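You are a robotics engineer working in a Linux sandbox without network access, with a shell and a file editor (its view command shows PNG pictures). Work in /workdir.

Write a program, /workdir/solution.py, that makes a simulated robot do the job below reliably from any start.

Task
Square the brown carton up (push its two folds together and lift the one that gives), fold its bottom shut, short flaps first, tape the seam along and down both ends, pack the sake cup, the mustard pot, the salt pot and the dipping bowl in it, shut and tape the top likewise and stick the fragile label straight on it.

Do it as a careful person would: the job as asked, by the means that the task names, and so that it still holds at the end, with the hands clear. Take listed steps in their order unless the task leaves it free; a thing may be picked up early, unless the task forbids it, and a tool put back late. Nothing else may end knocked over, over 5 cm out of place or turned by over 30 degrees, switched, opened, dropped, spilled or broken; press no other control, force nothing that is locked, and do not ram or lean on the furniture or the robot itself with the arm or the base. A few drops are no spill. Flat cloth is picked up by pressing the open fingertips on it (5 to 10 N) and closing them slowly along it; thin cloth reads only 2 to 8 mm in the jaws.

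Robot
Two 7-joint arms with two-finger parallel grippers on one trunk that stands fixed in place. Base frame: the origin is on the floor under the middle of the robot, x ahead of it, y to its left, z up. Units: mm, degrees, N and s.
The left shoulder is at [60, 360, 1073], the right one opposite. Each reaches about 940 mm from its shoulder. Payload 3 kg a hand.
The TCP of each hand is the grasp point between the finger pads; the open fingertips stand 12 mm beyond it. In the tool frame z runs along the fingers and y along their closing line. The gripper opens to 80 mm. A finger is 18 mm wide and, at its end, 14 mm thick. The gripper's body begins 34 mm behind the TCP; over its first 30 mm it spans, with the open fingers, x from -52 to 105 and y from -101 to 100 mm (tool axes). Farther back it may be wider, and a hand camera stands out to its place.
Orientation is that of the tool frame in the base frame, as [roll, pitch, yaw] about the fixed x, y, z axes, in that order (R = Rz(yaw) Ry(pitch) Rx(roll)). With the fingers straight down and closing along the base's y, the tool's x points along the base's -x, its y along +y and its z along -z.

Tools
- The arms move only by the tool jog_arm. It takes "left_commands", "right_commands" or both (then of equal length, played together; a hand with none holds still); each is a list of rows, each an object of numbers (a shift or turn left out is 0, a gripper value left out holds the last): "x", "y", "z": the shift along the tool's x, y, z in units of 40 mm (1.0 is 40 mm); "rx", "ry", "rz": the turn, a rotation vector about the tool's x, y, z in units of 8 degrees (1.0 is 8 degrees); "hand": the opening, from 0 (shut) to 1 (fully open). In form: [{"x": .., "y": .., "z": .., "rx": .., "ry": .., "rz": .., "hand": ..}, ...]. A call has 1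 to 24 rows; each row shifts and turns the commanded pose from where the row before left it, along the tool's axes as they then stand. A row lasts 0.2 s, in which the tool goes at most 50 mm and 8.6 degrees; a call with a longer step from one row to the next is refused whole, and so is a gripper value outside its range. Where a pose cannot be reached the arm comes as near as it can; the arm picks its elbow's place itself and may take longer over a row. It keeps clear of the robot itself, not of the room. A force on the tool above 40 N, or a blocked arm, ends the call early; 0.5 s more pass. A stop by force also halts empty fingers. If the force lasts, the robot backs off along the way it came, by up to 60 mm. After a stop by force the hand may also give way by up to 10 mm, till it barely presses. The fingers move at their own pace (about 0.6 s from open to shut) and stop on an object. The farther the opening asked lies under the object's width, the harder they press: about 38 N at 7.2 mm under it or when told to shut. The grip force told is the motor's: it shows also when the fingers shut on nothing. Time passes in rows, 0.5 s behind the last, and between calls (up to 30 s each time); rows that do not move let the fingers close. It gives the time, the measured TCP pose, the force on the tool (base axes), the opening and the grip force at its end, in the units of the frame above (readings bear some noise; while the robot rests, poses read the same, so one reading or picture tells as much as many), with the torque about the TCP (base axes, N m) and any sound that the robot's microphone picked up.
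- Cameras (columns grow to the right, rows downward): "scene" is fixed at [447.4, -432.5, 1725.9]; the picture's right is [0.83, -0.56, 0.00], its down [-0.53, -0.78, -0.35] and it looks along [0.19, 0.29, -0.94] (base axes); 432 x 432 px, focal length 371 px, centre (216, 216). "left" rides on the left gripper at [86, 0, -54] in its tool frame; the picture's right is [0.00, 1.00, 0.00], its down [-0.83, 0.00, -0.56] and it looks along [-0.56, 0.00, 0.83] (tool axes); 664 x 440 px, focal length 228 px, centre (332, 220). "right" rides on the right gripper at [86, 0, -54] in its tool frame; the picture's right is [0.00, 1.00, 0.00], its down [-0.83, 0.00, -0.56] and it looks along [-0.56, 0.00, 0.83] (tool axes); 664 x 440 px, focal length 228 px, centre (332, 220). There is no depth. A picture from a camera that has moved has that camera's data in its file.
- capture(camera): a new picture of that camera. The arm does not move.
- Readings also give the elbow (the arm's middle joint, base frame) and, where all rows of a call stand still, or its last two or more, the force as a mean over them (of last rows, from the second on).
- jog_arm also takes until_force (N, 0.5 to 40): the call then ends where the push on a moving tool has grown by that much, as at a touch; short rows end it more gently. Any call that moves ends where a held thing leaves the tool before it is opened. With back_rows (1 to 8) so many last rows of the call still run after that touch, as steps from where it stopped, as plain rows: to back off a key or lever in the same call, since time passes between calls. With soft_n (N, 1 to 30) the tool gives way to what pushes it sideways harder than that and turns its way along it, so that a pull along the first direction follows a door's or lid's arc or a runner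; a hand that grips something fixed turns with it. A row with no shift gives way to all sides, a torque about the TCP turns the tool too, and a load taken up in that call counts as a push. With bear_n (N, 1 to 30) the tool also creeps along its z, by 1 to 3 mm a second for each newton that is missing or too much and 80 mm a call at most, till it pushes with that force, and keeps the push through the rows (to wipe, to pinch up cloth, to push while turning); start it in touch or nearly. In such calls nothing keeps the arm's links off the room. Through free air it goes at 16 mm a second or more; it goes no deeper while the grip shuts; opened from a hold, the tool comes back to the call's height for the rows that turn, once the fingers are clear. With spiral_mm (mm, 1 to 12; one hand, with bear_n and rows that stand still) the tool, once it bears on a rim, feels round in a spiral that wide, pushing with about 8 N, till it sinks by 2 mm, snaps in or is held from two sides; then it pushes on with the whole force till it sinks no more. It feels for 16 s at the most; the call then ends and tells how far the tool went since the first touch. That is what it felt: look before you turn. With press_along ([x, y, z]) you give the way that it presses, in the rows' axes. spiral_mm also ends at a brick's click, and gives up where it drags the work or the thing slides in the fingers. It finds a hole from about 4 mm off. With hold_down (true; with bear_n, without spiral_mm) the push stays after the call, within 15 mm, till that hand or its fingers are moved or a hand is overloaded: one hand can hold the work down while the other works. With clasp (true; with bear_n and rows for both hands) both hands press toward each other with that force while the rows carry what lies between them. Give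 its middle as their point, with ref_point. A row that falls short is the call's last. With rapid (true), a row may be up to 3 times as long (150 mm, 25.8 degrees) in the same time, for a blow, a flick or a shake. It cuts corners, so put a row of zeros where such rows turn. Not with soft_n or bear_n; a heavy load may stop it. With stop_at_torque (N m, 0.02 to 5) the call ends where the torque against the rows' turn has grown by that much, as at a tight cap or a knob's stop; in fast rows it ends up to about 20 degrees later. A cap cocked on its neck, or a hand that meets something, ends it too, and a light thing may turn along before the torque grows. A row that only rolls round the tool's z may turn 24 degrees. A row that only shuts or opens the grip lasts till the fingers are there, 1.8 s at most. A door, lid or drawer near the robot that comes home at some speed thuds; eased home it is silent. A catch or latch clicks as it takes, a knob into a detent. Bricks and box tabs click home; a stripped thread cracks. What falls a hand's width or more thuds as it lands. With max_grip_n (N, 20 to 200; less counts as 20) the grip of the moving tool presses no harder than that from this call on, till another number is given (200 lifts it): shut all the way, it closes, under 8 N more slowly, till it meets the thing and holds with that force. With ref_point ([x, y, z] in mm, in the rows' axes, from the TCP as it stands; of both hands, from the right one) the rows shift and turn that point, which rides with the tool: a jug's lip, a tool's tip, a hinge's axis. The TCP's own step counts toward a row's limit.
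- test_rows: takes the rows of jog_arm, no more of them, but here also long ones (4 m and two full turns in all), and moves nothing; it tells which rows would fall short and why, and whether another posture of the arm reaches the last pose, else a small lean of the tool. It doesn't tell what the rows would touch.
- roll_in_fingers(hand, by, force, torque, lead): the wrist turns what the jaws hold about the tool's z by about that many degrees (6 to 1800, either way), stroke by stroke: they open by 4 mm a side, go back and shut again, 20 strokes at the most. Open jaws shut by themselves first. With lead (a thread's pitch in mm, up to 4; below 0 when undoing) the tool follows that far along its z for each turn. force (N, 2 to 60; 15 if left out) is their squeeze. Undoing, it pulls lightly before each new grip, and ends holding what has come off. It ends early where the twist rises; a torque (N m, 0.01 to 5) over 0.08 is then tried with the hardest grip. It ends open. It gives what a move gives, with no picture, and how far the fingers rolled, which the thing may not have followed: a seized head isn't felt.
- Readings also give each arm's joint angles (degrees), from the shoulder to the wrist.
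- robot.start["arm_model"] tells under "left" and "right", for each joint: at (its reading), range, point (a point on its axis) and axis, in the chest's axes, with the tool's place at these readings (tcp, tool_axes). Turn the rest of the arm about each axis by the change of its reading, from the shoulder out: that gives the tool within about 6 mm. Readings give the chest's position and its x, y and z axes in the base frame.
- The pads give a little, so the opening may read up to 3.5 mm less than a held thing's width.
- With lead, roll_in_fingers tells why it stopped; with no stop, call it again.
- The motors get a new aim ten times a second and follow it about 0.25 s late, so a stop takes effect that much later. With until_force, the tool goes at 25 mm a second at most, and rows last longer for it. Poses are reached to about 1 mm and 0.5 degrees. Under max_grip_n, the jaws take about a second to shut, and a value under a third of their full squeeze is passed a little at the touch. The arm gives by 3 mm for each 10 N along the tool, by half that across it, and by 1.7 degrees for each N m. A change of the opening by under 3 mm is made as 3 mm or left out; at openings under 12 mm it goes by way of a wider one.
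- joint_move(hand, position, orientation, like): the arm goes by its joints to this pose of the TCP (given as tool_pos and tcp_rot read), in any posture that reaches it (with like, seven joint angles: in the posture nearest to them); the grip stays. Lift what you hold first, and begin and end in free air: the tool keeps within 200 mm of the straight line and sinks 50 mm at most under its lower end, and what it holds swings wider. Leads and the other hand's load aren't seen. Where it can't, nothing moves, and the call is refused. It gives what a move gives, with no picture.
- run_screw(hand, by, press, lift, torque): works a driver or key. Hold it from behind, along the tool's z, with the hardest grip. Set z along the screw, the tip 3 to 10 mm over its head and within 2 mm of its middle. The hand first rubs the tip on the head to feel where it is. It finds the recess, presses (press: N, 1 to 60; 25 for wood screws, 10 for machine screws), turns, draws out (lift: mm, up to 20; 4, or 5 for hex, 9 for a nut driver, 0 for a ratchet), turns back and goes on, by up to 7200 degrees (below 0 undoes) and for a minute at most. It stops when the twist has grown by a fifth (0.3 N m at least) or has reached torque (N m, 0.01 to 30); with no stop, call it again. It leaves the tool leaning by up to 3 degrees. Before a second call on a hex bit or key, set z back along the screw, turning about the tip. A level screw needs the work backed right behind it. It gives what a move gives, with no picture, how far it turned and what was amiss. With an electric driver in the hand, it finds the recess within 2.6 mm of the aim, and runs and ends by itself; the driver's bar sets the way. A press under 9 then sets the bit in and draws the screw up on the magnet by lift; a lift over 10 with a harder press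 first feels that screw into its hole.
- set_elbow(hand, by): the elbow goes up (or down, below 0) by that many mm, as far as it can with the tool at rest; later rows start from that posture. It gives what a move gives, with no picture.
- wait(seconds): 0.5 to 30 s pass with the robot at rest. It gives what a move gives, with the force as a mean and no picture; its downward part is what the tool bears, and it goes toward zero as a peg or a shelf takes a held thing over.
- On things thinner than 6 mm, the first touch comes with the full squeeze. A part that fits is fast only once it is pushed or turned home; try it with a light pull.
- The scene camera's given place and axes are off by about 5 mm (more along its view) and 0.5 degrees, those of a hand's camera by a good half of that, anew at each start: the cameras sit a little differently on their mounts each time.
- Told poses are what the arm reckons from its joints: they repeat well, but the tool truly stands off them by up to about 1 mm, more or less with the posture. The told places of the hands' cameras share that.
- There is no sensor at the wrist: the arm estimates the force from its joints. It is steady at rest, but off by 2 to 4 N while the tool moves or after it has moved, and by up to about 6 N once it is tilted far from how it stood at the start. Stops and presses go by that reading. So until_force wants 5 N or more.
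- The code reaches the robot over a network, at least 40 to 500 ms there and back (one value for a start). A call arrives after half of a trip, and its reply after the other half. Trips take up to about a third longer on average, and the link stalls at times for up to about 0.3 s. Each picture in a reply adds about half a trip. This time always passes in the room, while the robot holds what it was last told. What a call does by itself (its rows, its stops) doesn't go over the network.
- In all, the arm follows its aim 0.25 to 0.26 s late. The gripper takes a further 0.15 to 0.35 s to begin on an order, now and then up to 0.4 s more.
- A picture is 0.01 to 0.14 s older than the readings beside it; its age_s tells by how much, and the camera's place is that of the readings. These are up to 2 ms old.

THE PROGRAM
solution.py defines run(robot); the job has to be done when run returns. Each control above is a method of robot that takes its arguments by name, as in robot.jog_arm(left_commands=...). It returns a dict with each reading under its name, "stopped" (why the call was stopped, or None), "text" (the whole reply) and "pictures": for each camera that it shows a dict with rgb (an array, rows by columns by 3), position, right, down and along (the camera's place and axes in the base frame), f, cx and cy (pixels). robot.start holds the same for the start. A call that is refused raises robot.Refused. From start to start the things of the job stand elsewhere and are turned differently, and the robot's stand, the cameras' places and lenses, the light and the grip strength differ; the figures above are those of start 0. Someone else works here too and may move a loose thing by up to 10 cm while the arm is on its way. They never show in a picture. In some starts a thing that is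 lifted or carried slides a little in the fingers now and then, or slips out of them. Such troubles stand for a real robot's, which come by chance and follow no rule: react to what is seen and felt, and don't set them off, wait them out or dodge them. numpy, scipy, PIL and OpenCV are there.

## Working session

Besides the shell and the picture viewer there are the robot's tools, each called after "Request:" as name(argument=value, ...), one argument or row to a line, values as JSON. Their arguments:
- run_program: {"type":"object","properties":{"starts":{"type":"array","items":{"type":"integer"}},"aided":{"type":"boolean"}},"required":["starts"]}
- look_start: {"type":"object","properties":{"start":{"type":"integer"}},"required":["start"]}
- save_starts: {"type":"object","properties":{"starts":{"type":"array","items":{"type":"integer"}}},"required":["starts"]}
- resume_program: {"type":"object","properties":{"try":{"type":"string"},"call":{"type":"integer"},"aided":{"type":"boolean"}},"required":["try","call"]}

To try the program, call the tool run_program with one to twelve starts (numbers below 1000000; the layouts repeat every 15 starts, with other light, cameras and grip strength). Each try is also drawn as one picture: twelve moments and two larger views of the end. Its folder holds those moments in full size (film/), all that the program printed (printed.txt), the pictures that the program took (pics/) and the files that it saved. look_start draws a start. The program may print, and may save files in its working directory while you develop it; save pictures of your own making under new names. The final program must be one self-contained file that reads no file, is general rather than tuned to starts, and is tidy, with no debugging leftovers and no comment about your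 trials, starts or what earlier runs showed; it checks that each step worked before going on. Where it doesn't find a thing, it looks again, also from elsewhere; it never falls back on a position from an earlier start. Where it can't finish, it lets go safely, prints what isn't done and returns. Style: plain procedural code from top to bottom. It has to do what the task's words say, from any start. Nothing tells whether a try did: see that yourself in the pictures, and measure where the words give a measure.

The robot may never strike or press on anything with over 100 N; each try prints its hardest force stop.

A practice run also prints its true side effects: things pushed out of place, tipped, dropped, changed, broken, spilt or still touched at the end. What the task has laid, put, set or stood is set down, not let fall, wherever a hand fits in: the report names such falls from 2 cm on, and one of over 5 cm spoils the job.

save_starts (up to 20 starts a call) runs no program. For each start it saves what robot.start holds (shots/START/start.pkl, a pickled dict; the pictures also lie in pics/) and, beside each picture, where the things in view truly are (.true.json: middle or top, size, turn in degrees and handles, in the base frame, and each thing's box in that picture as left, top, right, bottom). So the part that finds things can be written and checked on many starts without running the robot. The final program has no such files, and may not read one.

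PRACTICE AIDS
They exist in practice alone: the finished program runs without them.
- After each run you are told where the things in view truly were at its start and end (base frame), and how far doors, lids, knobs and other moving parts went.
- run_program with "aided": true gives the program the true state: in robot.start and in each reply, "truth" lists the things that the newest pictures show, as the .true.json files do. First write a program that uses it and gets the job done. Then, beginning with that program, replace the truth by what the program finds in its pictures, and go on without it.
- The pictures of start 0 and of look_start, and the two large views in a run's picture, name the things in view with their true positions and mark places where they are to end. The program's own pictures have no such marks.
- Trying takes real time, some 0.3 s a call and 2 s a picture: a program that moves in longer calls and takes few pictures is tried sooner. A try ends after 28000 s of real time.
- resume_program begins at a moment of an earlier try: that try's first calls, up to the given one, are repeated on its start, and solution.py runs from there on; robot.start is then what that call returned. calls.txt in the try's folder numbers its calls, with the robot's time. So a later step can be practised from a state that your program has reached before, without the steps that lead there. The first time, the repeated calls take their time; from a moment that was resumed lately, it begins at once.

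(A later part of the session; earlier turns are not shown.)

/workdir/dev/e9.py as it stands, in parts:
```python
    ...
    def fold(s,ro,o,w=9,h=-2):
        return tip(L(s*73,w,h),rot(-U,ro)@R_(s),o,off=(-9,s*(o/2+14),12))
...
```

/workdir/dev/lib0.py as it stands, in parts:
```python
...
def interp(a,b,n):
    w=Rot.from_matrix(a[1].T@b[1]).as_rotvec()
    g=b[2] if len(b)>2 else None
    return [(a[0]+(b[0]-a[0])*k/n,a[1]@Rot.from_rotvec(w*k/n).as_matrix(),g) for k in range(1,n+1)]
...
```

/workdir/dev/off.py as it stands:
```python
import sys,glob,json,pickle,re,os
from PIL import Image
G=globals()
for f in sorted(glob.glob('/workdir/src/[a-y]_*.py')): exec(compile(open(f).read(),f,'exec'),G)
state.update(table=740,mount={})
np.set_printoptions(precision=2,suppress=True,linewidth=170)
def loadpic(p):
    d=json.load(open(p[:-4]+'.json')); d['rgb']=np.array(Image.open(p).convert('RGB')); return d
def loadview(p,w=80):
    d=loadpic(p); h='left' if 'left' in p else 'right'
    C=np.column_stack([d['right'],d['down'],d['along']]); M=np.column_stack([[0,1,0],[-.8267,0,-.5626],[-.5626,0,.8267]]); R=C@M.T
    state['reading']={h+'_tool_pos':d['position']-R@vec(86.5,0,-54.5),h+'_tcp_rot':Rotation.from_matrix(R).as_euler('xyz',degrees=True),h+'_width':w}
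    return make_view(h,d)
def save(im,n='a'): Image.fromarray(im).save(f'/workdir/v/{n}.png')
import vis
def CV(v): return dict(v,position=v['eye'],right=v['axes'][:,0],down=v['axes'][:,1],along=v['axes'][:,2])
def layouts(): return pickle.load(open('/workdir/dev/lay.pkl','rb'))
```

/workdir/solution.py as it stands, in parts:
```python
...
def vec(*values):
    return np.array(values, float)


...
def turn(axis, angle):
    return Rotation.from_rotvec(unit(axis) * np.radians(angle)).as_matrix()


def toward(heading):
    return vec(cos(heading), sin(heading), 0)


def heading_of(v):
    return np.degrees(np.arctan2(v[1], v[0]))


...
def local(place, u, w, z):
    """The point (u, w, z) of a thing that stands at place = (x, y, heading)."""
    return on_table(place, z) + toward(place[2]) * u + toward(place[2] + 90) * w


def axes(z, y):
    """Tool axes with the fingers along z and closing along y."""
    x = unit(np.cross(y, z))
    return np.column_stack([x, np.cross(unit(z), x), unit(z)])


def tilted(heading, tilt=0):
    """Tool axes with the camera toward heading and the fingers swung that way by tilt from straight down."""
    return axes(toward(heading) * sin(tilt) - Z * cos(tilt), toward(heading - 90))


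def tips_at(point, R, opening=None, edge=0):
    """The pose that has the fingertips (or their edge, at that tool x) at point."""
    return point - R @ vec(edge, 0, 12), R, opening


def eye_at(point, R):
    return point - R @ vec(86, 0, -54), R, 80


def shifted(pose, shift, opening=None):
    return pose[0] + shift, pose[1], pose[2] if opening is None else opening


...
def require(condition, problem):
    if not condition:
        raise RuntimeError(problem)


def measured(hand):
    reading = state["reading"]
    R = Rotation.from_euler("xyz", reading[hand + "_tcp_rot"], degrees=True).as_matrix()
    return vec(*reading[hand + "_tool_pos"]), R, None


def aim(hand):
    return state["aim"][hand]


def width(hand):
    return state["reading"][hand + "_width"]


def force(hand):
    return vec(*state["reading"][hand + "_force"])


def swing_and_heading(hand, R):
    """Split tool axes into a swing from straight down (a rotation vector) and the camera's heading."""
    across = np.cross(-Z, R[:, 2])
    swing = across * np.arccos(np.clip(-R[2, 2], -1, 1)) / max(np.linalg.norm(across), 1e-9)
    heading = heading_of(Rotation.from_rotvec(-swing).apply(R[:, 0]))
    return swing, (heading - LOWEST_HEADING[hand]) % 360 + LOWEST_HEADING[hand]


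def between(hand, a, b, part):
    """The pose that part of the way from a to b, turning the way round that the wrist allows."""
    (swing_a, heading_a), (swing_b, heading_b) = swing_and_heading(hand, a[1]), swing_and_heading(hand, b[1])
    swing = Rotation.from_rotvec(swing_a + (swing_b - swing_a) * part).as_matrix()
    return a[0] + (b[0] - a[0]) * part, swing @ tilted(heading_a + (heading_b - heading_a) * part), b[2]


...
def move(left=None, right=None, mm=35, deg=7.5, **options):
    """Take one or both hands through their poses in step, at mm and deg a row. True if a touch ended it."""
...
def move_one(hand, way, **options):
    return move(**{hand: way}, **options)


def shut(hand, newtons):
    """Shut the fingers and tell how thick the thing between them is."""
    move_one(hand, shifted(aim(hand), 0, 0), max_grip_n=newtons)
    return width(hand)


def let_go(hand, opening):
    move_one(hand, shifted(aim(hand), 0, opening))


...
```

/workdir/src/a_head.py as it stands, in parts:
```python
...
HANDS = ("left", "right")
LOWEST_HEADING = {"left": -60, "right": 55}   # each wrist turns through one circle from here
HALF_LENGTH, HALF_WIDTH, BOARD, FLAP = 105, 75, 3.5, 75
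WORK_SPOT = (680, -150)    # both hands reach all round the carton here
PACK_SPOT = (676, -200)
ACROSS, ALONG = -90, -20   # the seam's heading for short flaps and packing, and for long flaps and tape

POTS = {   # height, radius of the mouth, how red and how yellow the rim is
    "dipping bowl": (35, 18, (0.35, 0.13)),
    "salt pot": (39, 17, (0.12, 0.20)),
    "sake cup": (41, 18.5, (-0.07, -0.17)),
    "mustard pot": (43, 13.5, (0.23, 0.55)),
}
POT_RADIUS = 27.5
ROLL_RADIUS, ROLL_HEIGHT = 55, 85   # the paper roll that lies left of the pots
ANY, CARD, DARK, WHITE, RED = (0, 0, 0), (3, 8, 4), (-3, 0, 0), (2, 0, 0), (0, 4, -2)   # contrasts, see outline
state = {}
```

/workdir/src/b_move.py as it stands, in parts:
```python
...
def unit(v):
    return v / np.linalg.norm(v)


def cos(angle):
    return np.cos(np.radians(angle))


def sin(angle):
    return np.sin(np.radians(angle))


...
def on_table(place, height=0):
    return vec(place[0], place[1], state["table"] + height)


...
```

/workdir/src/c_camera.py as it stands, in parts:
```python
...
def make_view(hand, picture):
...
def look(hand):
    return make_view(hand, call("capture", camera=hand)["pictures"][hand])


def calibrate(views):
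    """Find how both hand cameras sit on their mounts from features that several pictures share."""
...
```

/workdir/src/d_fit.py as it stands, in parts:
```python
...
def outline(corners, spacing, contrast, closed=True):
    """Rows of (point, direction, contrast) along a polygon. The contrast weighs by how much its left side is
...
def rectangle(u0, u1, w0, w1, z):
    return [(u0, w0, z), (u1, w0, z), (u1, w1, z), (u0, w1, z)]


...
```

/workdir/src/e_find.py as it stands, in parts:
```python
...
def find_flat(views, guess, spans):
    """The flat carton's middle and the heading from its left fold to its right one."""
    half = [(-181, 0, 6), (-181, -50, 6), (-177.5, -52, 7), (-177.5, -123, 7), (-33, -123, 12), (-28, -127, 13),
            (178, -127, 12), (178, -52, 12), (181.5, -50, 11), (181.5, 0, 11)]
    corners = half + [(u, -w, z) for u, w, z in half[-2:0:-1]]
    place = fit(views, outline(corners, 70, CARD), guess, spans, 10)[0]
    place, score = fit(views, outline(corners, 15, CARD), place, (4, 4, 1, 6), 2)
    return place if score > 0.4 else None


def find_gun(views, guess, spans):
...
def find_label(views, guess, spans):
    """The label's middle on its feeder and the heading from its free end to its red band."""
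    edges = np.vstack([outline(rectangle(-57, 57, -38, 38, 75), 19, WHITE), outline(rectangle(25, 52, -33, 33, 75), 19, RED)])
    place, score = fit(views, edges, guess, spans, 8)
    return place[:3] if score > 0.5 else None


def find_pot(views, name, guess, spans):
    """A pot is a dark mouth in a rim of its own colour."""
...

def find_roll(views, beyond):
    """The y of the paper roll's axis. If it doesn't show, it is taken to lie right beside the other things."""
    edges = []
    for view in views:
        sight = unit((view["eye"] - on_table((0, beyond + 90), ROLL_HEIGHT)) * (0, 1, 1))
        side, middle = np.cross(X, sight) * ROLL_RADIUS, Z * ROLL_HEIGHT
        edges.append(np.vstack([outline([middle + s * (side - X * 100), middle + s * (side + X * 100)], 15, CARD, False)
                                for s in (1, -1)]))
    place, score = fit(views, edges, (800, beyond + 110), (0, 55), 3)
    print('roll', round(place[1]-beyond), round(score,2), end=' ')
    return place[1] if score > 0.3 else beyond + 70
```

```bash
cd /workdir/dev; cat > t.py <<'EOF'
from off import *
LAY=layouts()
for s,(T,V,_) in LAY.items():
    F=T['label feeder']; fy=F['centre'][1]+60*(abs(cos(F['yaw']))+abs(sin(F['yaw'])))
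    py=max(T[n]['centre'][1] for n in POTS); ym=max(py+27.5,fy); best=[]
    for r in range(35,75,3):
        edges=[]
        for view in V:
            sight = (view["eye"] - on_table((0, ym + 80), 80)) * (0, 1, 1); k=r/np.linalg.norm(sight); sight=unit(sight)
            side, middle = np.cross(X, sight) * r*np.sqrt(1-k*k), Z * 80+sight*r*k
            edges.append(np.vstack([outline([middle + s * (side - X * 100), middle + s * (side + X * 100)], 15, ANY, False) for s in (1, -1)]))
        p,sc=fit(V,edges,(800,ym+85),(0,40,0,30),2); best.append((round(sc,2),r,round(p[1]-ym),round(80+p[3]),round(p[1])))
    b=max(best); print(s,b,'gap',b[2]-b[1],'from pot',b[4]-b[1]-py)
EOF
python3 t.py
```

```text
0 (np.float64(0.85), 59, 106, 74, 289) gap 47 from pot 75.0
1 (np.float64(0.89), 59, 80, 78, 289) gap 21 from pot 49.0
2 (np.float64(0.92), 59, 56, 80, 385) gap -3 from pot 25.0
3 (np.float64(0.9), 62, 70, 73, 441) gap 8 from pot 35.0
4 (np.float64(0.82), 74, 62, 56, 488) gap -12 from pot 15.0
5 (np.float64(0.92), 59, 52, 72, 387) gap -7 from pot 20.0
6 (np.float64(0.88), 59, 71, 72, 337) gap 12 from pot 39.0
7 (np.float64(0.88), 62, 42, 72, 240) gap -20 from pot 8.0
8 (np.float64(0.88), 59, 82, 79, 288) gap 23 from pot 51.0
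9 (np.float64(0.9), 59, 61, 76, 337) gap 2 from pot 30.0
10 (np.float64(0.89), 59, 61, 75, 288) gap 2 from pot 30.0
11 (np.float64(0.89), 59, 75, 74, 288) gap 16 from pot 44.0
12 (np.float64(0.86), 74, 57, 95, 490) gap -17 from pot 11.0
13 (np.float64(0.88), 59, 83, 74, 438) gap 24 from pot 136.0
14 (np.float64(0.86), 59, 98, 78, 288) gap 39 from pot 66.0
```

```bash
cd /workdir/src
python3 - <<'EOF'
import re
s=open('a_head.py').read()
s=s.replace("ROLL_RADIUS, ROLL_HEIGHT = 55, 85","ROLL_RADIUS, ROLL_HEIGHT = 59, 75")
s=s.replace('''WORK_SPOT = (680, -150)    # both hands reach all round the carton here
PACK_SPOT = (676, -200)
''','''WALL, SKIRT = 101, 71.5    # upside down, the carton stands that much higher on its open top flaps
WORK_SPOT = (672, -180)    # both hands reach all round the carton here
''')
open('a_head.py','w').write(s)
s=open('e_find.py').read()
s=s[:s.index('def find_roll')]+'''def find_roll(views, beyond):
    """The y of the paper roll's axis. If it doesn't show, it is taken to lie right beside the other things."""
    edges = []
    for view in views:
        sight = (view["eye"] - on_table((0, beyond + 100), ROLL_HEIGHT)) * (0, 1, 1)
        angle = np.degrees(np.arccos(ROLL_RADIUS / np.linalg.norm(sight)))
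        flanks = [Z * ROLL_HEIGHT + turn(X, side * angle) @ unit(sight) * ROLL_RADIUS for side in (1, -1)]
        edges.append(np.vstack([outline([flank - X * 100, flank + X * 100], 15, ANY, False) for flank in flanks]))
    place, score = fit(views, edges, (800, beyond + 125), (0, 65), 2)
    return place[1] if score > 0.65 else beyond + 80


def box_faces(base, short, long):
    """Walls and upper flaps of the standing carton, each as (corner, side, side); angles count inward from upright."""
    walls, flaps = [], []
    for heading in (0, 90, 180, 270):
        out, along, end = toward(heading), toward(heading + 90), heading % 180 == 0
        depth, half = (HALF_LENGTH, HALF_WIDTH) if end else (HALF_WIDTH, HALF_LENGTH)
        hinge, angle = (base + WALL, short) if end else (base + WALL + BOARD, long)
        walls.append((out * (depth + BOARD) - along * (half + BOARD), along * 2 * (half + BOARD), Z * hinge))
        flaps.append((out * (depth + 2) - along * (half - 2) + Z * (hinge + BOARD * sin(angle)), along * 2 * (half - 2),
                      (Z * cos(angle) - out * sin(angle)) * FLAP))
    return walls, flaps


def unhidden(rows, view, place, faces):
    """Those rows of an outline that none of the faces hides from the camera."""
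    eye = turn(Z, -place[2]) @ (view["eye"] - on_table(place))
    keep = np.ones(len(rows), bool)
    for corner, a, b in faces:
        to_face = np.linalg.inv(np.column_stack([a, b, unit(np.cross(a, b))]))
        start, end = (rows[:, :3] - corner) @ to_face.T, to_face @ (eye - corner)
        crossing = (start + (end - start) * start[:, 2:] / (start[:, 2:] - end[2]))[:, :2]
        keep &= (start[:, 2] * np.sign(end[2]) > -1) | (abs(crossing - 0.5) > 0.505).any(1)
    return rows[keep]


def find_box(views, guess, spans, shape):
    walls, flaps = box_faces(*shape)
    firm = np.vstack([outline([c + b, c, c + a], 10, ANY, False) for c, a, b in walls])
    loose = np.vstack([outline([c, c + b, c + a + b, c + a], 20, ANY, False) for c, a, b in flaps])
    place = guess
    for rows, span, step in ((np.vstack([firm[::2], loose]), spans, 4), (firm, (3, 3, 1.5), 1.5)):
        place, score = fit(views, [unhidden(rows, view, place, walls + flaps) for view in views], place, span, step)
    return place[:3], score


'''
open('e_find.py','w').write(s)
EOF
cat > f_survey.py <<'EOF'
def survey():
    """Look at the bench from several sides, calibrate the hand cameras and find the things of the job."""
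    views = [make_view(hand, state["reading"]["pictures"][hand]) for hand in HANDS]
    stations = [((600, 180, 1100, 180, 12), (600, -350, 1100, 180, 12)),
                ((640, 90, 1040, 90, 10), (640, -260, 1040, 120, 10)),
                ((780, 160, 1060, 0, 30), (780, -380, 1060, 360, 30)),
                ((700, 250, 1010, 150, 30), (720, -480, 1010, 240, 30))]
    for offset in (vec(0, 0, 0), vec(-50, -60, 60)):
        for pair in stations:
            move(*[eye_at(station[:3] + offset, tilted(*station[3:])) for station in pair])
            views += [look(hand) for hand in HANDS]
        heights = calibrate(views)
        heights = heights[(heights > 550) & (heights < 900)]
        commonest = max(heights, key=lambda z: (abs(heights - z) < 3).sum())
        state["table"] = np.percentile(heights[abs(heights - commonest) < 16], 25)
        flat = find_flat(views[3::2], (740, -220, -90), (120, 300, 40))
        if flat is None:
            continue
        state["table"] += flat[3]
        state["box"] = flat[:3]
        state["gun"] = find_gun(views[3::2], (820, -540, 5), (170, 250, 55))
        state["label"] = find_label(views[2::2], (860, 180, 0), (110, 250, 45))
        state["pots"] = {name: find_pot(views[2:], name, (750, 100), (220, 400)) for name in POTS}
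        if all(place is not None for place in (state["gun"], state["label"], *state["pots"].values())):
            state["roll"] = find_roll(views, max(state["label"][1] + 35, *(p[1] for p in state["pots"].values())))
            return
    raise RuntimeError("not all things of the job can be seen")


def station(hand, place):
    """A pose high beside the carton, from which the hand's camera sees it."""
    heading = 120 if hand == "left" else 240
    return eye_at(on_table(place, 380) + toward(heading) * 280, tilted(heading, -8))


def locate_box(base, short, long):
    """Look at the standing carton with both hands and note where it is. Gives the views."""
    for offset, spans in (((0, 0, 0), (16, 16, 7)), ((-40, 0, 0), (110, 110, 20))):
        move(*[station(hand, state["box"] + offset) for hand in HANDS])
        views = [look(hand) for hand in HANDS]
        place, score = find_box(views, state["box"], spans, (base, short, long))
        if score > 0.7:
            state["box"] = place
            return views
    raise RuntimeError("the carton doesn't stand as it should")


def on_box(u, w, z):
    return local(state["box"], u, w, z)


EOF
sed -i 's/place, (4, 4, 1, 6), 2)/place, (6, 6, 2, 12), 3)/' e_find.py
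cat > g_pots.py <<'EOF'
# ---------------------------------------------------------------- room for the hand

def shoulder(hand):
    start = state["robot"].start
    return vec(*start["arm_model"][hand]["point"][0]) + start["chest position"]


def wrist(hand, pose):
    """Where the forearm ends, and the way from the tool's axis to there."""
    heel, along = pose[0] - pose[1][:, 2] * 207, pose[1][:, 2]
    back = unit(np.cross(np.cross(along, shoulder(hand) - heel), along))
    return heel + back * 88, back


def reach_to_spare(hand, pose):
    """The mm left till the arm is stretched, or the degrees left till the wrist is wound up, whichever is less."""
    arm = wrist(hand, pose)[0] - shoulder(hand)
    wound = swing_and_heading(hand, pose[1])[1] - heading_of(arm) - (135 if hand == "left" else 225)
    return min(717 - np.linalg.norm(arm), 155 - abs(wound))


def hand_balls(hand, pose):
    """Balls (x, y, z, radius) that fill the fingers, the gripper, its camera, the wrist and the forearm."""
    gap = pose[2] / 2
    balls = [(0, side * (gap + y), z, r) for side in (-1, 1) for y, z, r in ((7, 4, 10), (12, -18, 13))]
    balls += [(0, y, -54, 21) for y in range(-84, 85, 21)] + [(0, y, -80, 30) for y in (-75, 75)]
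    balls += [(43 * cos(a), 43 * sin(a), -55, 11) for a in range(0, 360, 45)]
    balls += [(x, y, -59, 19) for x in (72, 98) for y in (-10, 10)] + [(0, 0, z, 52) for z in (-105, -155, -205)]
    balls = vec(*balls)
    balls[:, :3] = pose[0] + balls[:, :3] @ pose[1].T
    centre, back = wrist(hand, pose)
    bracket = np.cross(pose[1][:, 2], back) * (-75 if hand == "left" else 75)
    forearm = unit(shoulder(hand) - centre)
    return np.vstack([balls, *[(*centre + shift, 55) for shift in (0, bracket, bracket + forearm * 80, forearm * 180)]])


def solid(place, half_u=0, half_w=0, top=0, rounded=0, bulge=0):
    """An obstacle: an upright rectangle, widened sideways by rounded and to all sides by bulge."""
    return place, half_u, half_w, top, rounded, bulge


def gap_to(balls, solids):
    """For each ball, the room between it and the nearest solid."""
    gaps = np.full(len(balls), np.inf)
    for place, half_u, half_w, top, rounded, bulge in solids:
        u, w, z = ((balls[:, :3] - on_table(place)) @ np.column_stack([toward(place[2]), toward(place[2] + 90), Z])).T
        aside = np.maximum(np.hypot(np.maximum(abs(u) - half_u, 0), np.maximum(abs(w) - half_w, 0)) - rounded, 0)
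        gaps = np.minimum(gaps, np.hypot(aside, np.maximum(z - top, 0)) - bulge - balls[:, 3])
    return gaps


def fixtures():
    feeder = (*local(state["label"], 26, 0, 0)[:2], state["label"][2])
    return [solid(feeder, 60, 60, 75), solid(state["label"], 60, 40, 77),
            solid((800, state["roll"], 0), 400, 0, ROLL_HEIGHT, bulge=ROLL_RADIUS)]


def other_pots(name):
    return [solid(place, top=POTS[other][0], rounded=POT_RADIUS) for other, place in state["pots"].items() if other != name]


def open_box(place):
    return [solid(place, HALF_LENGTH + 38, HALF_WIDTH + 4, 170), solid(place, HALF_LENGTH + 4, HALF_WIDTH + 54, 162)]


def pack_spot():
    """Where the carton is packed: as far from the pots as the tape gun and the left arm's reach allow."""
    return vec(676, np.clip(state["gun"][1] + 215, -260, -175), ACROSS)


# ---------------------------------------------------------------- handling pots

def pot_pose(name, place, heading, tilt, short=0, opening=72):
    return on_table(place, POTS[name][0] - 4) - toward(heading) * short, tilted(heading, tilt), opening


def lifted(pose, height, opening=None):
    """The pose that much higher, and a little to the side that the wrist is on."""
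    way = 2 * Z - pose[1][:, 2]
    return shifted(pose, way / way[2] * min(height, 70) + Z * max(height - 70, 0), opening)


def best_hold(name, place, solids, hands=HANDS, tilts=(0, 15, 30, 45, 52), shorts=(0,)):
    """The roomiest way to hold a pot at a place, as (room, hand, heading, tilt, short)."""
    holds = []
    for hand, step, tilt, short in itertools.product(hands, range(15, 360, 15), tilts, shorts):
        heading = LOWEST_HEADING[hand] // 15 * 15 + step
        pose = pot_pose(name, place, heading, tilt, short)
        room = reach_to_spare(hand, pose)
        if room > 0:
            room = min(room, gap_to(hand_balls(hand, pose), solids).min())
        ease = min(room, 22) - 0.06 * tilt - 0.01 * abs(heading - 180) - 0.8 * short
        holds.append((ease, room, hand, heading, tilt, short))
    return max(holds)[1:]


def travel(hand, pose, height):
    """Go up, across at that height over the table, and down to the pose."""
    level = state["table"] + height
    move_one(hand, [shifted(aim(hand), Z * max(level - aim(hand)[0][2], 0)), shifted(pose, Z * max(level - pose[0][2], 0)), pose])


def stand_aside(hand):
    pose = on_table((480, 430 if hand == "left" else -450), 330), tilted(180), 80
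    if np.linalg.norm(aim(hand)[0] - pose[0]) > 5:
        travel(hand, pose, 260)


def search_pots(solids):
    """Look for the loose pots again, and note those that stand upright on the table."""
    stand_aside("right")
    views = []
    for x, y, heading in ((600, 60, 150), (640, state["roll"] - 130, 180), (780, 60, 0)):
        travel("left", eye_at(on_table((x, y), 380), tilted(heading, 25)), 260)
        views.append(look("left"))
    for name in state["pots"]:
        place = find_pot(views, name, (750, 100), (230, 420))
        require(place is not None, f"the {name} doesn't stand anywhere in sight")
        state["pots"][name] = place


def pick_pot(name, hold):
    """Take a pot and lift it a little. False if it isn't where it was noted; then its new place is noted."""
    _, hand, *grip = hold
    stand_aside(HANDS[hand == "left"])
    noted = state["pots"][name]
    travel(hand, lifted(pot_pose(name, noted, *grip), 60, 80), 240)
    views = [look(hand)]
    place = find_pot(views, name, noted, (120, 120))
    if place is not None:
        state["pots"][name] = place
        if np.linalg.norm(place - noted) > 7:
            return False
        pose = pot_pose(name, place, *grip)
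        if not move_one(hand, [lifted(pose, 40), pose], mm=8, until_force=12) and 44 < shut(hand, 20) < 58:
            move_one(hand, lifted(aim(hand), 60), mm=12)
            if width(hand) > 44:
                return True
        let_go(hand, 72)
        move_one(hand, lifted(aim(hand), 60), mm=12)
    search_pots([])
    return False


def free_spot(name, hold, keep_out, solids):
    """A free spot near the packing place where this hold can set the pot down, and the pose for that."""
    _, hand, _, tilt, short = hold
    front = min(640, *(place[0] for place in state["pots"].values()))
    spots = vec(*[(x, y, state["table"], POT_RADIUS) for x in np.arange(front, 860, 12) for y in np.arange(-60, state["roll"], 12)])
    room = np.minimum(gap_to(spots, fixtures() + other_pots(name)), gap_to(spots, keep_out) + 20)
    wish = np.minimum(room, 50) - 0.12 * np.linalg.norm(spots[:, :2] - (640, pack_spot()[1] + 290), axis=1)
    spots = [spots[k] for k in np.argsort(-wish) if room[k] > 20]
    for spot in spots[:150]:
        room, _, heading, _, _ = best_hold(name, spot, solids, (hand,), (tilt,), (short,))
        if room > 6 and best_hold(name, spot, fixtures() + other_pots(name) + open_box(pack_spot()), tilts=(0, 30, 45))[0] > 6:
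            return vec(*spot[:2], 0), pot_pose(name, spot, heading, tilt, short, None)
    return None, None


def shift_pot(name, keep_out, boxes):
    """Try to carry a pot to a free spot. False if there is no room for the hand at either end."""
    solids = fixtures() + other_pots(name) + boxes
    for shorts in ((0,), (7, 14)):
        holds = sorted((best_hold(name, state["pots"][name], solids, (hand,), shorts=shorts) for hand in HANDS), reverse=True)
        for hold in holds:
            spot, pose = free_spot(name, hold, keep_out, solids) if hold[0] > 2 else (None, None)
            if spot is None:
                continue
            if pick_pot(name, hold):
                hand = hold[1]
                travel(hand, lifted(pose, 60), 240 if boxes else 150)
                move_one(hand, lifted(pose, 12), mm=12)
                move_one(hand, lifted(pose, -1), mm=2, until_force=7)
                let_go(hand, 72)
                move_one(hand, lifted(aim(hand), 60), mm=12)
                state["pots"][name] = spot
            return True
    return False


def clear_pots(keep_out):
    """Move those pots that stand where the carton needs room, or that it would shut off."""
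    def in_the_way(name):
        place = state["pots"][name]
        return (gap_to(vec((*on_table(place), POT_RADIUS)), keep_out)[0] < 0
                or best_hold(name, place, fixtures() + open_box(pack_spot()))[0] < 4)

    for _ in range(10):
        names = [name for name in POTS if in_the_way(name)]
        if not names:
            return
        require(any(shift_pot(name, keep_out, []) for name in names), f"there is no room to move the {names[0]}")
    raise RuntimeError("the pots could not be moved out of the carton's way")


EOF
cat > h_box.py <<'EOF'
# ---------------------------------------------------------------- squaring the carton up

def within_reach(flat):
    """Where the flat carton has to lie for the left hand to reach its left fold."""
    way = (shoulder("left") - local(flat, -195, 0, 0)) * (1, 1, 0)
    return flat + unit(way) * max(np.linalg.norm(way) - 755, 0)


def lying_spot():
    return vec(660, np.clip(state["gun"][1] + 225, -240, -165), -25)


def carton_way():
    """The parts of the table that the carton and the fingers pass over till it stands."""
    flat, near, lying = state["box"], within_reach(state["box"]), lying_spot()
    parts = np.linspace(0, 1, 6)
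    return ([solid(flat + (near - flat) * part, 181, 127, rounded=8) for part in parts]
            + [solid(near + (lying - near) * part, 80, 127, rounded=12) for part in parts]
            + [solid(near, 222, 100, rounded=6), solid(lying, 112, 127, rounded=12), solid((*WORK_SPOT, 0), rounded=150)])


def locate_flat():
    for shift in (-70, -130):
        travel("right", eye_at(on_table(state["box"], 330) + X * shift, tilted(180, 20)), 200)
        flat = find_flat([look("right")], state["box"], (110, 110, 20), 0)
        if flat is not None:
            moved = np.linalg.norm(flat[:3] - state["box"])
            state["box"] = flat[:3]
            return moved
    raise RuntimeError("the flat carton can't be seen")


def make_room():
    """Clear the pots out of the carton's way and draw it within reach of both hands."""
    for _ in range(5):
        clear_pots(carton_way())
        stand_aside("left")
        if locate_flat() > 10:
            continue
        flat, near = state["box"], within_reach(state["box"])
        if np.linalg.norm(near - flat) < 12:
            return
        press = tips_at(local(flat, 0, 0, 5), tilted(flat[2] - 90), 80)
        travel("right", shifted(press, Z * 20), 100)
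        move(right=[press, shifted(press, near - flat), shifted(press, near - flat + Z * 20)], mm=8)
        state["box"] = near
    raise RuntimeError("the flat carton could not be brought within reach")


def at_folds(place, front, side, squeeze=1, left_tilt=0, right_tilt=0):
    """Both hands' poses against the two folds, while the lower walls rise at these angles from their shared edge."""
    u, edge = toward(place[2]), local(place, 0, 0, BOARD)
    inward = u * cos((side - front) / 2) + Z * sin((side - front) / 2)
    corner = BOARD * sin((front + side) / 2)
    left = edge + (Z * sin(front) - u * cos(front)) * 2 * HALF_LENGTH + inward * (0.75 * squeeze - corner)
    right = edge + (Z * sin(side) + u * cos(side)) * 2 * HALF_WIDTH - inward * (0.25 * squeeze - corner)
    left_axes, right_axes = tilted(place[2] + 180, -left_tilt), tilted(place[2], -right_tilt)
    return (left - left_axes @ vec(-9, 0, 9), left_axes, 50), (right - right_axes @ vec(-9, 0, 4), right_axes, 50)


def move_both(pairs, **options):
    return move(*map(list, zip(*pairs)), **options)


def feel_table(hand):
    """Touch the table under the upright fingers and tell its height."""
    require(move_one(hand, shifted(aim(hand), -Z * 14), mm=1, until_force=6), "the fingers don't feel the table")
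    height = measured(hand)[0][2] - 12
    move_one(hand, shifted(aim(hand), Z * 3))
    return height


def square_up():
    """Push the folds together, lift the left one, overbend the creases so that they stay, and lay the tube down."""
    flat, lying = state["box"], lying_spot()
    edge, middle, end = (vec(*local(place, u, 0, 0)[:2], place[2]) for place, u in ((flat, 30), (lying, 30), (lying, 105)))
    for hand, pose in zip(HANDS[::-1], at_folds(edge + toward(edge[2]) * 5, 0, 2, -26)[::-1]):
        travel(hand, shifted(pose, Z * 30), 200)
    move(*[shifted(aim(hand), -Z * 24) for hand in HANDS], mm=8)
    heights = [feel_table(hand) for hand in HANDS]
    require(max(abs(height - state["table"]) for height in heights) < 5, "a hand came down on the carton")
    state["table"] = np.mean(heights)
    move(*at_folds(edge, 0, 2, -20))
    move(*at_folds(edge, 0, 2, 26), mm=4)
    rising = [(5, 2, 26), (12, 2, 24), (18, 4, 16), (22, 12, 6), (27, 22, 3), (35, 35, 2, 15, 5), (45, 45, 1, 25, 10)]
    move_both([at_folds(edge, *shape) for shape in rising], mm=9, deg=4)
    move_both([at_folds(edge + (middle - edge) * k / 6, 45, 45, 1, 25, 10) for k in range(1, 7)], mm=9, deg=4)
    move_both([at_folds(middle, *shape) for shape in ((52, 52, 1, 28, 15), (58, 58, 1, 30, 18), (64, 64, 1, 30, 20))], mm=9, deg=4)
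    for _ in range(2):
        call("wait", seconds=30)
    lowering = [(0, 56, 56, 28, 15), (0.1, 46, 56, 28, 10), (0.3, 35, 66, 30, 5), (0.5, 25, 75, 30, 0), (0.75, 14, 85, 30, 0), (1, 6, 91, 30, 0)]
    for part, front, side, *tilts in lowering:
        move(*at_folds(middle + (end - middle) * part, front, side, 1, *tilts), mm=9, deg=4)
    u = toward(lying[2])
    move(shifted(aim("left"), -u * 20), shifted(aim("right"), u * 25), mm=2)
    move([shifted(aim("left"), -u * 40 + Z * 10), shifted(aim("left"), -u * 50 + Z * 230)], shifted(aim("right"), u * 20 + Z * 80), mm=20)
    state["box"] = lying


def stand_up():
    """Take the lying tube by its upper near flap and stand it on its top flaps, bottom up."""
    move(*[station(hand, state["box"] + (40, 0, 0)) for hand in HANDS])
    roof = outline(rectangle(-106, 106, -127, 127, 157), 12, (4, 4, 2))
    place, score = fit([look(hand) for hand in HANDS], roof, state["box"], (70, 50, 8, 10), 5)
    require(score > 0.4, "the carton hasn't stayed square")
    u, w = toward(place[2]), toward(place[2] + 90)
    level, R = 155.25 + place[3], axes(w, Z)
    grip = local(place, 40, -97.5, level)
    stand_aside("left")
    move(right=[(grip - w * 60 + Z * 120, tilted(place[2] - 90, -10), 60), tips_at(grip - w * 50, R)])
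    move(right=tips_at(grip, R), mm=15)
    require(2 < shut("right", 30) < 6, "the fingers missed the carton's flap")
    state["box"] = vec(*WORK_SPOT, ACROSS)
    way = []
    for part in np.linspace(0, 1, 13):
        point = on_table(grip + (on_box(40, 76.75, 0) - grip) * part, 223 * sin(90 * part) + level * cos(90 * part) + 5)
        way.append(tips_at(point, turn(Z, (ACROSS - place[2]) * part) @ turn(u, -90 * part) @ R))
    move(right=way, mm=15, deg=5)
    move(right=shifted(way[-1], -Z * 7), mm=2)
    let_go("right", 40)
    move(right=shifted(aim("right"), Z * 60), mm=15)


# ---------------------------------------------------------------- flaps

def turn_box(side, hinge, splay, goal):
    """Slide the carton to a place by the flap on one side (its heading from the seam), which leans out by splay."""
    start = state["box"]
    depth = (HALF_WIDTH if side % 180 else HALF_LENGTH) + BOARD / 2

    def pinch(place, out=47, opening=None):
        n = toward(place[2] + side)
        flap = n * sin(splay) + Z * cos(splay)
        return tips_at(on_table(place, hinge) + n * depth + flap * out, axes(-flap, -n), opening)

    stand_aside("left")
    move(right=pinch(start, 110, 44))
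    move(right=pinch(start), mm=12)
    require(2 < shut("right", 30) < 6, "the fingers missed the carton's flap")
    move(right=[shifted(pinch(start + (goal - start) * part), Z) for part in np.linspace(0, 1, 8)], mm=15, deg=5)
    let_go("right", 44)
    move(right=pinch(goal, 110), mm=15)
    state["box"] = goal


def fold_short_flaps(base, start, end):
    """Plough both short flaps in from opposite ends, and hold them past level till they stay."""
    def plough(angle, away=0, up=0):
        poses = []
        for side in (-1, 1):
            dip = max(np.interp(angle, (20, 70), (20, 8)), angle - 88)
            radius = np.interp(angle, (-25, 0, 80, 100, 135), (44, 50, 37, 34, 24))
            point = on_box(side * (HALF_LENGTH - radius * sin(angle) + BOARD * cos(angle) + away), 0,
                           base + WALL + radius * cos(angle) + BOARD * sin(angle) + up)
            poses.append(tips_at(point, tilted(state["box"][2] + 90 + 90 * side, 90 - dip), 60, edge=-9))
        return poses

    move_both([plough(start, 45, 90), plough(start, 25)])
    move_both([plough(angle) for angle in np.linspace(start, 100, 9)], mm=7)
    move_both([plough(angle) for angle in np.linspace(110, end, 3)], mm=4, deg=4)
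    for _ in range(2):
        call("wait", seconds=30)
    move_both([plough(angle) for angle in (118, 105, 90, 70, 55)], mm=8, deg=6)
    move_both([plough(55, 50, 20), plough(20, 60, 110)], mm=20)


def long_plough(base, side, angle, away=0, up=0):
    radius, stand_off = np.interp(angle, (0, 90), (56, 50)), BOARD + 9 * abs(sin(angle - 52))
    point = on_box(0, side * (HALF_WIDTH - radius * sin(angle) + stand_off * cos(angle) + away),
                   base + WALL + BOARD + radius * cos(angle) + stand_off * sin(angle) + up)
    return tips_at(point, tilted(state["box"][2] + 90 * side, -38), 70)


def fold_long_flaps(base, start):
    """Plough both long flaps shut; the left hand ends holding both down, astride the seam at its near end."""
    def astride(angle):
        point = on_box(-60, 62 - 62 * sin(angle) + BOARD * cos(angle), base + WALL + BOARD + 62 * cos(angle) + BOARD * sin(angle))
        return tips_at(point, tilted(state["box"][2] + 130, -38), 20, edge=9)

    move_both([[long_plough(base, side, start, *shift) for side in (1, -1)] for shift in ((50, 70), (35, 0))])
    move_both([[long_plough(base, side, angle) for side in (1, -1)] for angle in np.linspace(start, 96, 10)], mm=6, deg=4)
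    call("wait", seconds=20)
    move(left=[long_plough(base, 1, 70), long_plough(base, 1, 40), astride(35)], mm=10, deg=4)
    move(left=[astride(angle) for angle in (55, 70, 80, 90, 95)], mm=6, deg=4)
    move(right=[long_plough(base, -1, 96, 40, 30), long_plough(base, -1, 96, 160, 90)], mm=20)


def splay_flaps(heading, depth, hinge, angle):
    """Bend two opposite top flaps outward; heading points to the left hand's one."""
    def push(bend, up=0):
        radius, stand_off = np.interp(bend, (0, 90), (54, 50)), 9 * abs(cos(bend - 15))
        middle = on_table(state["box"], hinge + radius * cos(bend) + stand_off * sin(bend) + up)
        return [tips_at(middle + toward(way) * (depth + radius * sin(bend) - stand_off * cos(bend)), tilted(way, -15), 64)
                for way in (heading, heading + 180)]

    move_both([push(40, 110), push(-8, 45)])
    move_both([push(bend) for bend in np.linspace(-8, angle, 7)], mm=7)
    move_both([push(angle * 0.7), push(angle * 0.4), push(12), push(12, 60), push(40, 110)], mm=12)


def turn_over():
    """Clasp the carton by its long walls and roll it end over end in two quarter turns, setting it down between."""
    w = toward(state["box"][2] + 90)

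    def clasp(u, z, roll, dip, gap):
        poses, rolled = [], turn(w, roll)
        for side in (1, -1):
            R = tilted(state["box"][2] + 90 * side, dip - 90)
            poses.append(tips_at(on_box(u, side * (HALF_WIDTH + BOARD + gap + 9 * abs(sin(dip))), z), rolled @ R, 60))
        return poses

    move_both([clasp(-45, 250, 0, 50, 50), clasp(-45, 150, 0, 12, 20)])
    move(*clasp(-45, 150, 0, 12, -3.5), mm=5)
    move_both([clasp(-45, 200, 0, 0, -3.5), clasp(-20, 235, 20, 0, -3.5), clasp(30, 235, 70, 0, -3.5),
               clasp(50, 200, 90, 0, -3.5), clasp(50, 165, 90, 0, -3.5)], mm=10, deg=5)
    move(*clasp(50, 152, 90, 0, -3.5), mm=3)
    move_both([clasp(50, 152, 90, 0, 15), clasp(-10, 152, 90, 0, 15)], mm=10)
    move(*clasp(-10, 152, 90, 0, -3.5), mm=5)
    move_both([clasp(-10, 180, 90, 0, -3.5), clasp(0, 195, 110, 0, -3.5), clasp(30, 195, 150, 0, -3.5),
               clasp(43, 165, 180, 0, -3.5), clasp(43, 125, 180, -13, -3.5), clasp(43, 102, 180, -14, -3.5)], mm=10, deg=5)
    move(*clasp(43, 88, 180, -14, -3.5), mm=3)
    move_both([clasp(43, 90, 180, -14, 12), clasp(43, 150, 180, -25, 45), clasp(43, 280, 180, -25, 80)], mm=15)


EOF
cat > i_tape.py <<'EOF'
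# ---------------------------------------------------------------- tape

def gun_grip(place, along=-55):
    return local(place, along, -17, 29), tilted(place[2] + 180), None


def take_gun(along):
    """Look where the gun lies now and grip its handle, so far along it. Gives the gun's place."""
    for shift in (-130, -190):
        travel("right", eye_at(on_table(np.minimum(state["gun"], (820, 0, 0)), 300) + X * shift, tilted(180, 8)), 240)
        place = find_gun([look("right")], state["gun"], (110, 110, 30))
        if place is None:
            continue
        state["gun"] = place
        travel("right", shifted(gun_grip(place, along), Z * 45, 56), 120)
        if not move(right=gun_grip(place, along), mm=8, until_force=12) and 19 < shut("right", 200) < 25:
            return place
        let_go("right", 56)
    raise RuntimeError("the tape gun could not be gripped")


def lay_gun(place, along):
    move(right=shifted(gun_grip(place, along), -Z * 4), mm=2, until_force=7)
    let_go("right", 56)
    move(right=shifted(aim("right"), Z * 70), mm=20)
    state["gun"] = place


def slide_gun(goal):
    """Slide the gun over the table by the end of its handle."""
    take_gun(-135)
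    move(right=gun_grip(goal, -135), mm=10)
    lay_gun(goal, -135)


def gun_at(u, z, lean, w=0):
    """The pose that has the gun's roller at (u, w, z) of the carton, its handle leaning toward the robot."""
    along = toward(state["box"][2])
    nose, back = along * sin(lean) - Z * cos(lean), along * cos(lean) + Z * sin(lean)
    return on_box(u, w, z) - nose * 198 + back * 33, axes(np.cross(back, nose), back), None


def tape_seam(base):
    """While the left hand holds the carton, run the tape up its far end, along the seam and down its near end."""
    top, end, home = base + WALL + 2 * BOARD, HALF_LENGTH + BOARD, state["gun"]
    way = (shoulder("right") - gun_grip(home)[0]) * (1, 1, 0)
    too_far = np.linalg.norm(way) - 780
    if too_far > 0:
        slide_gun(home + unit(way) * (too_far + 10))
    rest = take_gun(-55)
    carry = [shifted(gun_grip(rest), Z * 150), between("right", shifted(gun_grip(rest), Z * 250), gun_at(60, top + 40, 5, -170), 0.5)]
    move(right=carry[0], mm=15)
    move(right=[carry[1], gun_at(150, top + 30, 5, -150), gun_at(150, top + 30, 5), gun_at(135, top - 45, 5)], mm=25, deg=6)

    state["heard"] = ""
    move(right=gun_at(end + 7.5, top - 45, 5), mm=2)
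    move(right=gun_at(end + 8.5, top, 5), mm=5)
    move(right=[gun_at(end + 9 * cos(a), top + 9 * sin(a), 5 + a / 9) for a in (30, 60, 90)], mm=3)
    move(right=gun_at(0, top + 9, 15), mm=6)
    require("rip" in state["heard"], "the tape didn't take on the carton")

    beside = tips_at(on_box(0, 58, top - 7), tilted(state["box"][2] + 90, -30), 70, edge=9)
    move(left=shifted(aim("left"), Z * 15), mm=5)
    move(left=[shifted(aim("left"), Z * 50 + toward(state["box"][2] + 90) * 80), shifted(beside, Z * 30)], mm=15)
    move(left=beside, mm=5)
    move(right=[gun_at(u, top + 9, lean) for u, lean in ((-40, 30), (-80, 45), (-end, 55))], mm=10, deg=3)
    move(right=[gun_at(-end - 9 * sin(a), top + 9 * cos(a), 55 + 21 * a / 90) for a in (30, 60, 90)], mm=6)
    move(right=[gun_at(-end - 7.5, top - depth, 76) for depth in (10, 55)], mm=4)
    move(right=[gun_at(-end - 7.5, top - 55, lean) for lean in range(70, 39, -5)], mm=6)
    move(right=gun_at(-160, top - 55, 37), mm=10)
    cut = "snap" in state["heard"]

    move(right=[gun_at(-160, top + 40, 20), gun_at(-40, top + 40, 5, -170), *carry[::-1], shifted(gun_grip(rest), Z * 12)], mm=25, deg=6)
    lay_gun(rest, -55)
    if too_far > 0:
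        slide_gun(home)
    move(left=shifted(aim("left"), Z * 80 + toward(state["box"][2] + 90) * 40), right=shifted(aim("right"), Z * 150), mm=20)
    require(cut, "the tape wasn't cut")


EOF
cat > j_pack.py <<'EOF'
# ---------------------------------------------------------------- packing

def fetch_pot(name):
    """End with the pot in the right hand, held for packing. Pots it can't get at are first set down within its reach."""
    boxes = open_box(state["box"])
    keep_out = [solid(state["box"], HALF_LENGTH + 125, 400)]
    for _ in range(8):
        hold = best_hold(name, state["pots"][name], fixtures() + other_pots(name) + boxes, ("right",), (30,))
        if hold[0] > 4:
            if pick_pot(name, hold):
                return
        else:
            nearest = sorted(state["pots"], key=lambda other: np.linalg.norm(state["pots"][other] - state["pots"][name]))
            require(any(shift_pot(other, keep_out, boxes) for other in nearest), f"no hand can get at the {name}")
    raise RuntimeError(f"the {name} could not be taken")


def in_box(u, w, z, roll=0, pivot=0, opening=None):
    """The right hand's pose in the carton with the TCP at (u, w, z), then rolled about a point pivot above it
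    so that the fingers swing toward greater u. The gripper is as long as the carton, so only this reaches the ends."""
    rolled = turn(toward(state["box"][2] + 90), -roll)
    return on_box(u, w, z + pivot) - rolled @ Z * pivot, rolled @ tilted(state["box"][2] - 90, 30), opening


def set_in(name, u, w, roll):
    """Fetch a pot and stand it on the carton's floor."""
    fetch_pot(name)
    grip = POTS[name][0] - 4
    floor = (2 * BOARD if roll else BOARD) + 14 * abs(sin(roll))
    way = [in_box(u, w + height / 8, floor + grip + height, roll, -grip) for height in (190, 60, 10, 0)]
    travel("right", way[0], 240)
    move(right=way[1], mm=20)
    move(right=way[2], mm=8)
    move(right=way[3], mm=3)
    require(width("right") > 44, f"the {name} slipped out of the fingers")
    let_go("right", width("right") + 11)
    move(right=shifted(aim("right"), Z * 30), mm=10)
    del state["pots"][name]


def push_to_end(side, w):
    """Put the shut fingers beside the pot just set down, and open them to slide it to that end."""
    move(right=in_box(0, w, 78, -12 * side, 60))
    shut("right", 20)
    move(right=[in_box(0, w, 44, -12 * side, 60), in_box(0, w, 44, 8 * side, 60)], mm=8, deg=4)
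    move(right=[in_box(0, w, 44, 8 * side, 60, opening) for opening in range(14, 57, 6)])
    move(right=in_box(0, w, 80, opening=46), mm=10)


def push_to_far_side():
    """Slide the pot just set down across the carton with the half-open fingers."""
    move(right=in_box(0, -58, 72, opening=26))
    move(right=[in_box(0, -58, 44), in_box(0, -12, 44), in_box(0, -20, 80)], mm=6)


def pack_pots():
    stand_aside("left")
    for name, u, w, roll in (("dipping bowl", 32, -43, 17), ("mustard pot", -32, -38, -17),
                             ("salt pot", 0, -28, 0), ("sake cup", 0, -44, 0)):
        set_in(name, u, w, roll)
        if roll:
            push_to_end(np.sign(roll), w)
        elif state["pots"]:
            push_to_far_side()
        move(right=in_box(0, -15, 250), mm=20)
        locate_box(0, -27, -42)


EOF
cat > y_run.py <<'EOF'
# ---------------------------------------------------------------- the job

def close_bottom():
    locate_box(SKIRT, 0, 0)
    fold_short_flaps(SKIRT, 0, 132)
    locate_box(SKIRT, 90, 0)
    turn_box(-90, SKIRT + WALL + BOARD, 0, vec(*WORK_SPOT, ALONG))
    locate_box(SKIRT, 90, 0)
    fold_long_flaps(SKIRT, 0)


def tape_bottom():
    tape_seam(SKIRT)
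    locate_box(SKIRT, 90, 90)


def open_top():
    turn_over()
    locate_box(0, 0, 0)
    splay_flaps(state["box"][2] + 90, HALF_WIDTH, WALL + BOARD, 88)
    turn_box(0, WALL, 0, pack_spot())
    locate_box(0, 0, -42)
    splay_flaps(state["box"][2] + 180, HALF_LENGTH, WALL, 60)
    locate_box(0, -27, -42)


def close_top():
    fold_short_flaps(0, -30, 125)
    locate_box(0, 88, -42)
    turn_box(-90, WALL + BOARD, 42, vec(*WORK_SPOT, ALONG))
    locate_box(0, 88, -42)
    fold_long_flaps(0, -45)


def tape_top():
    tape_seam(0)
    locate_box(0, 90, 90)


STEPS = [survey, make_room, square_up, stand_up, close_bottom, tape_bottom, open_top, pack_pots, close_top, tape_top]
EOF
cat > ../dev/harness.py <<'EOF'


# ================================================================ development harness
import pickle, base64, sys, traceback
D={'n':0,'T':{},'log':[],'views':[]}
def _truth():
    T=D['T']; seen=D.get('seen',()); s=''
    for n,t in sorted(T.items()):
        if n not in seen: continue
        if n=='brown carton': s+=f" C{[int(a) for a in t['centre']]}/{t['yaw']:.0f}/{t['tilt']}".replace(', ',',')
        elif n.startswith('brown carton'):
            if 'now' in t and abs(t['now'])>1.5 and not ('bottom' in n and abs(t['now']-90)<1) and n[13:] not in('back wall','right wall'): s+=' '+''.join(w[0] for w in n.split()[2:4])+f"={t['now']:.0f}"
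        elif 'centre' in t:
            k=(tuple(t['centre']),t.get('tilt'))
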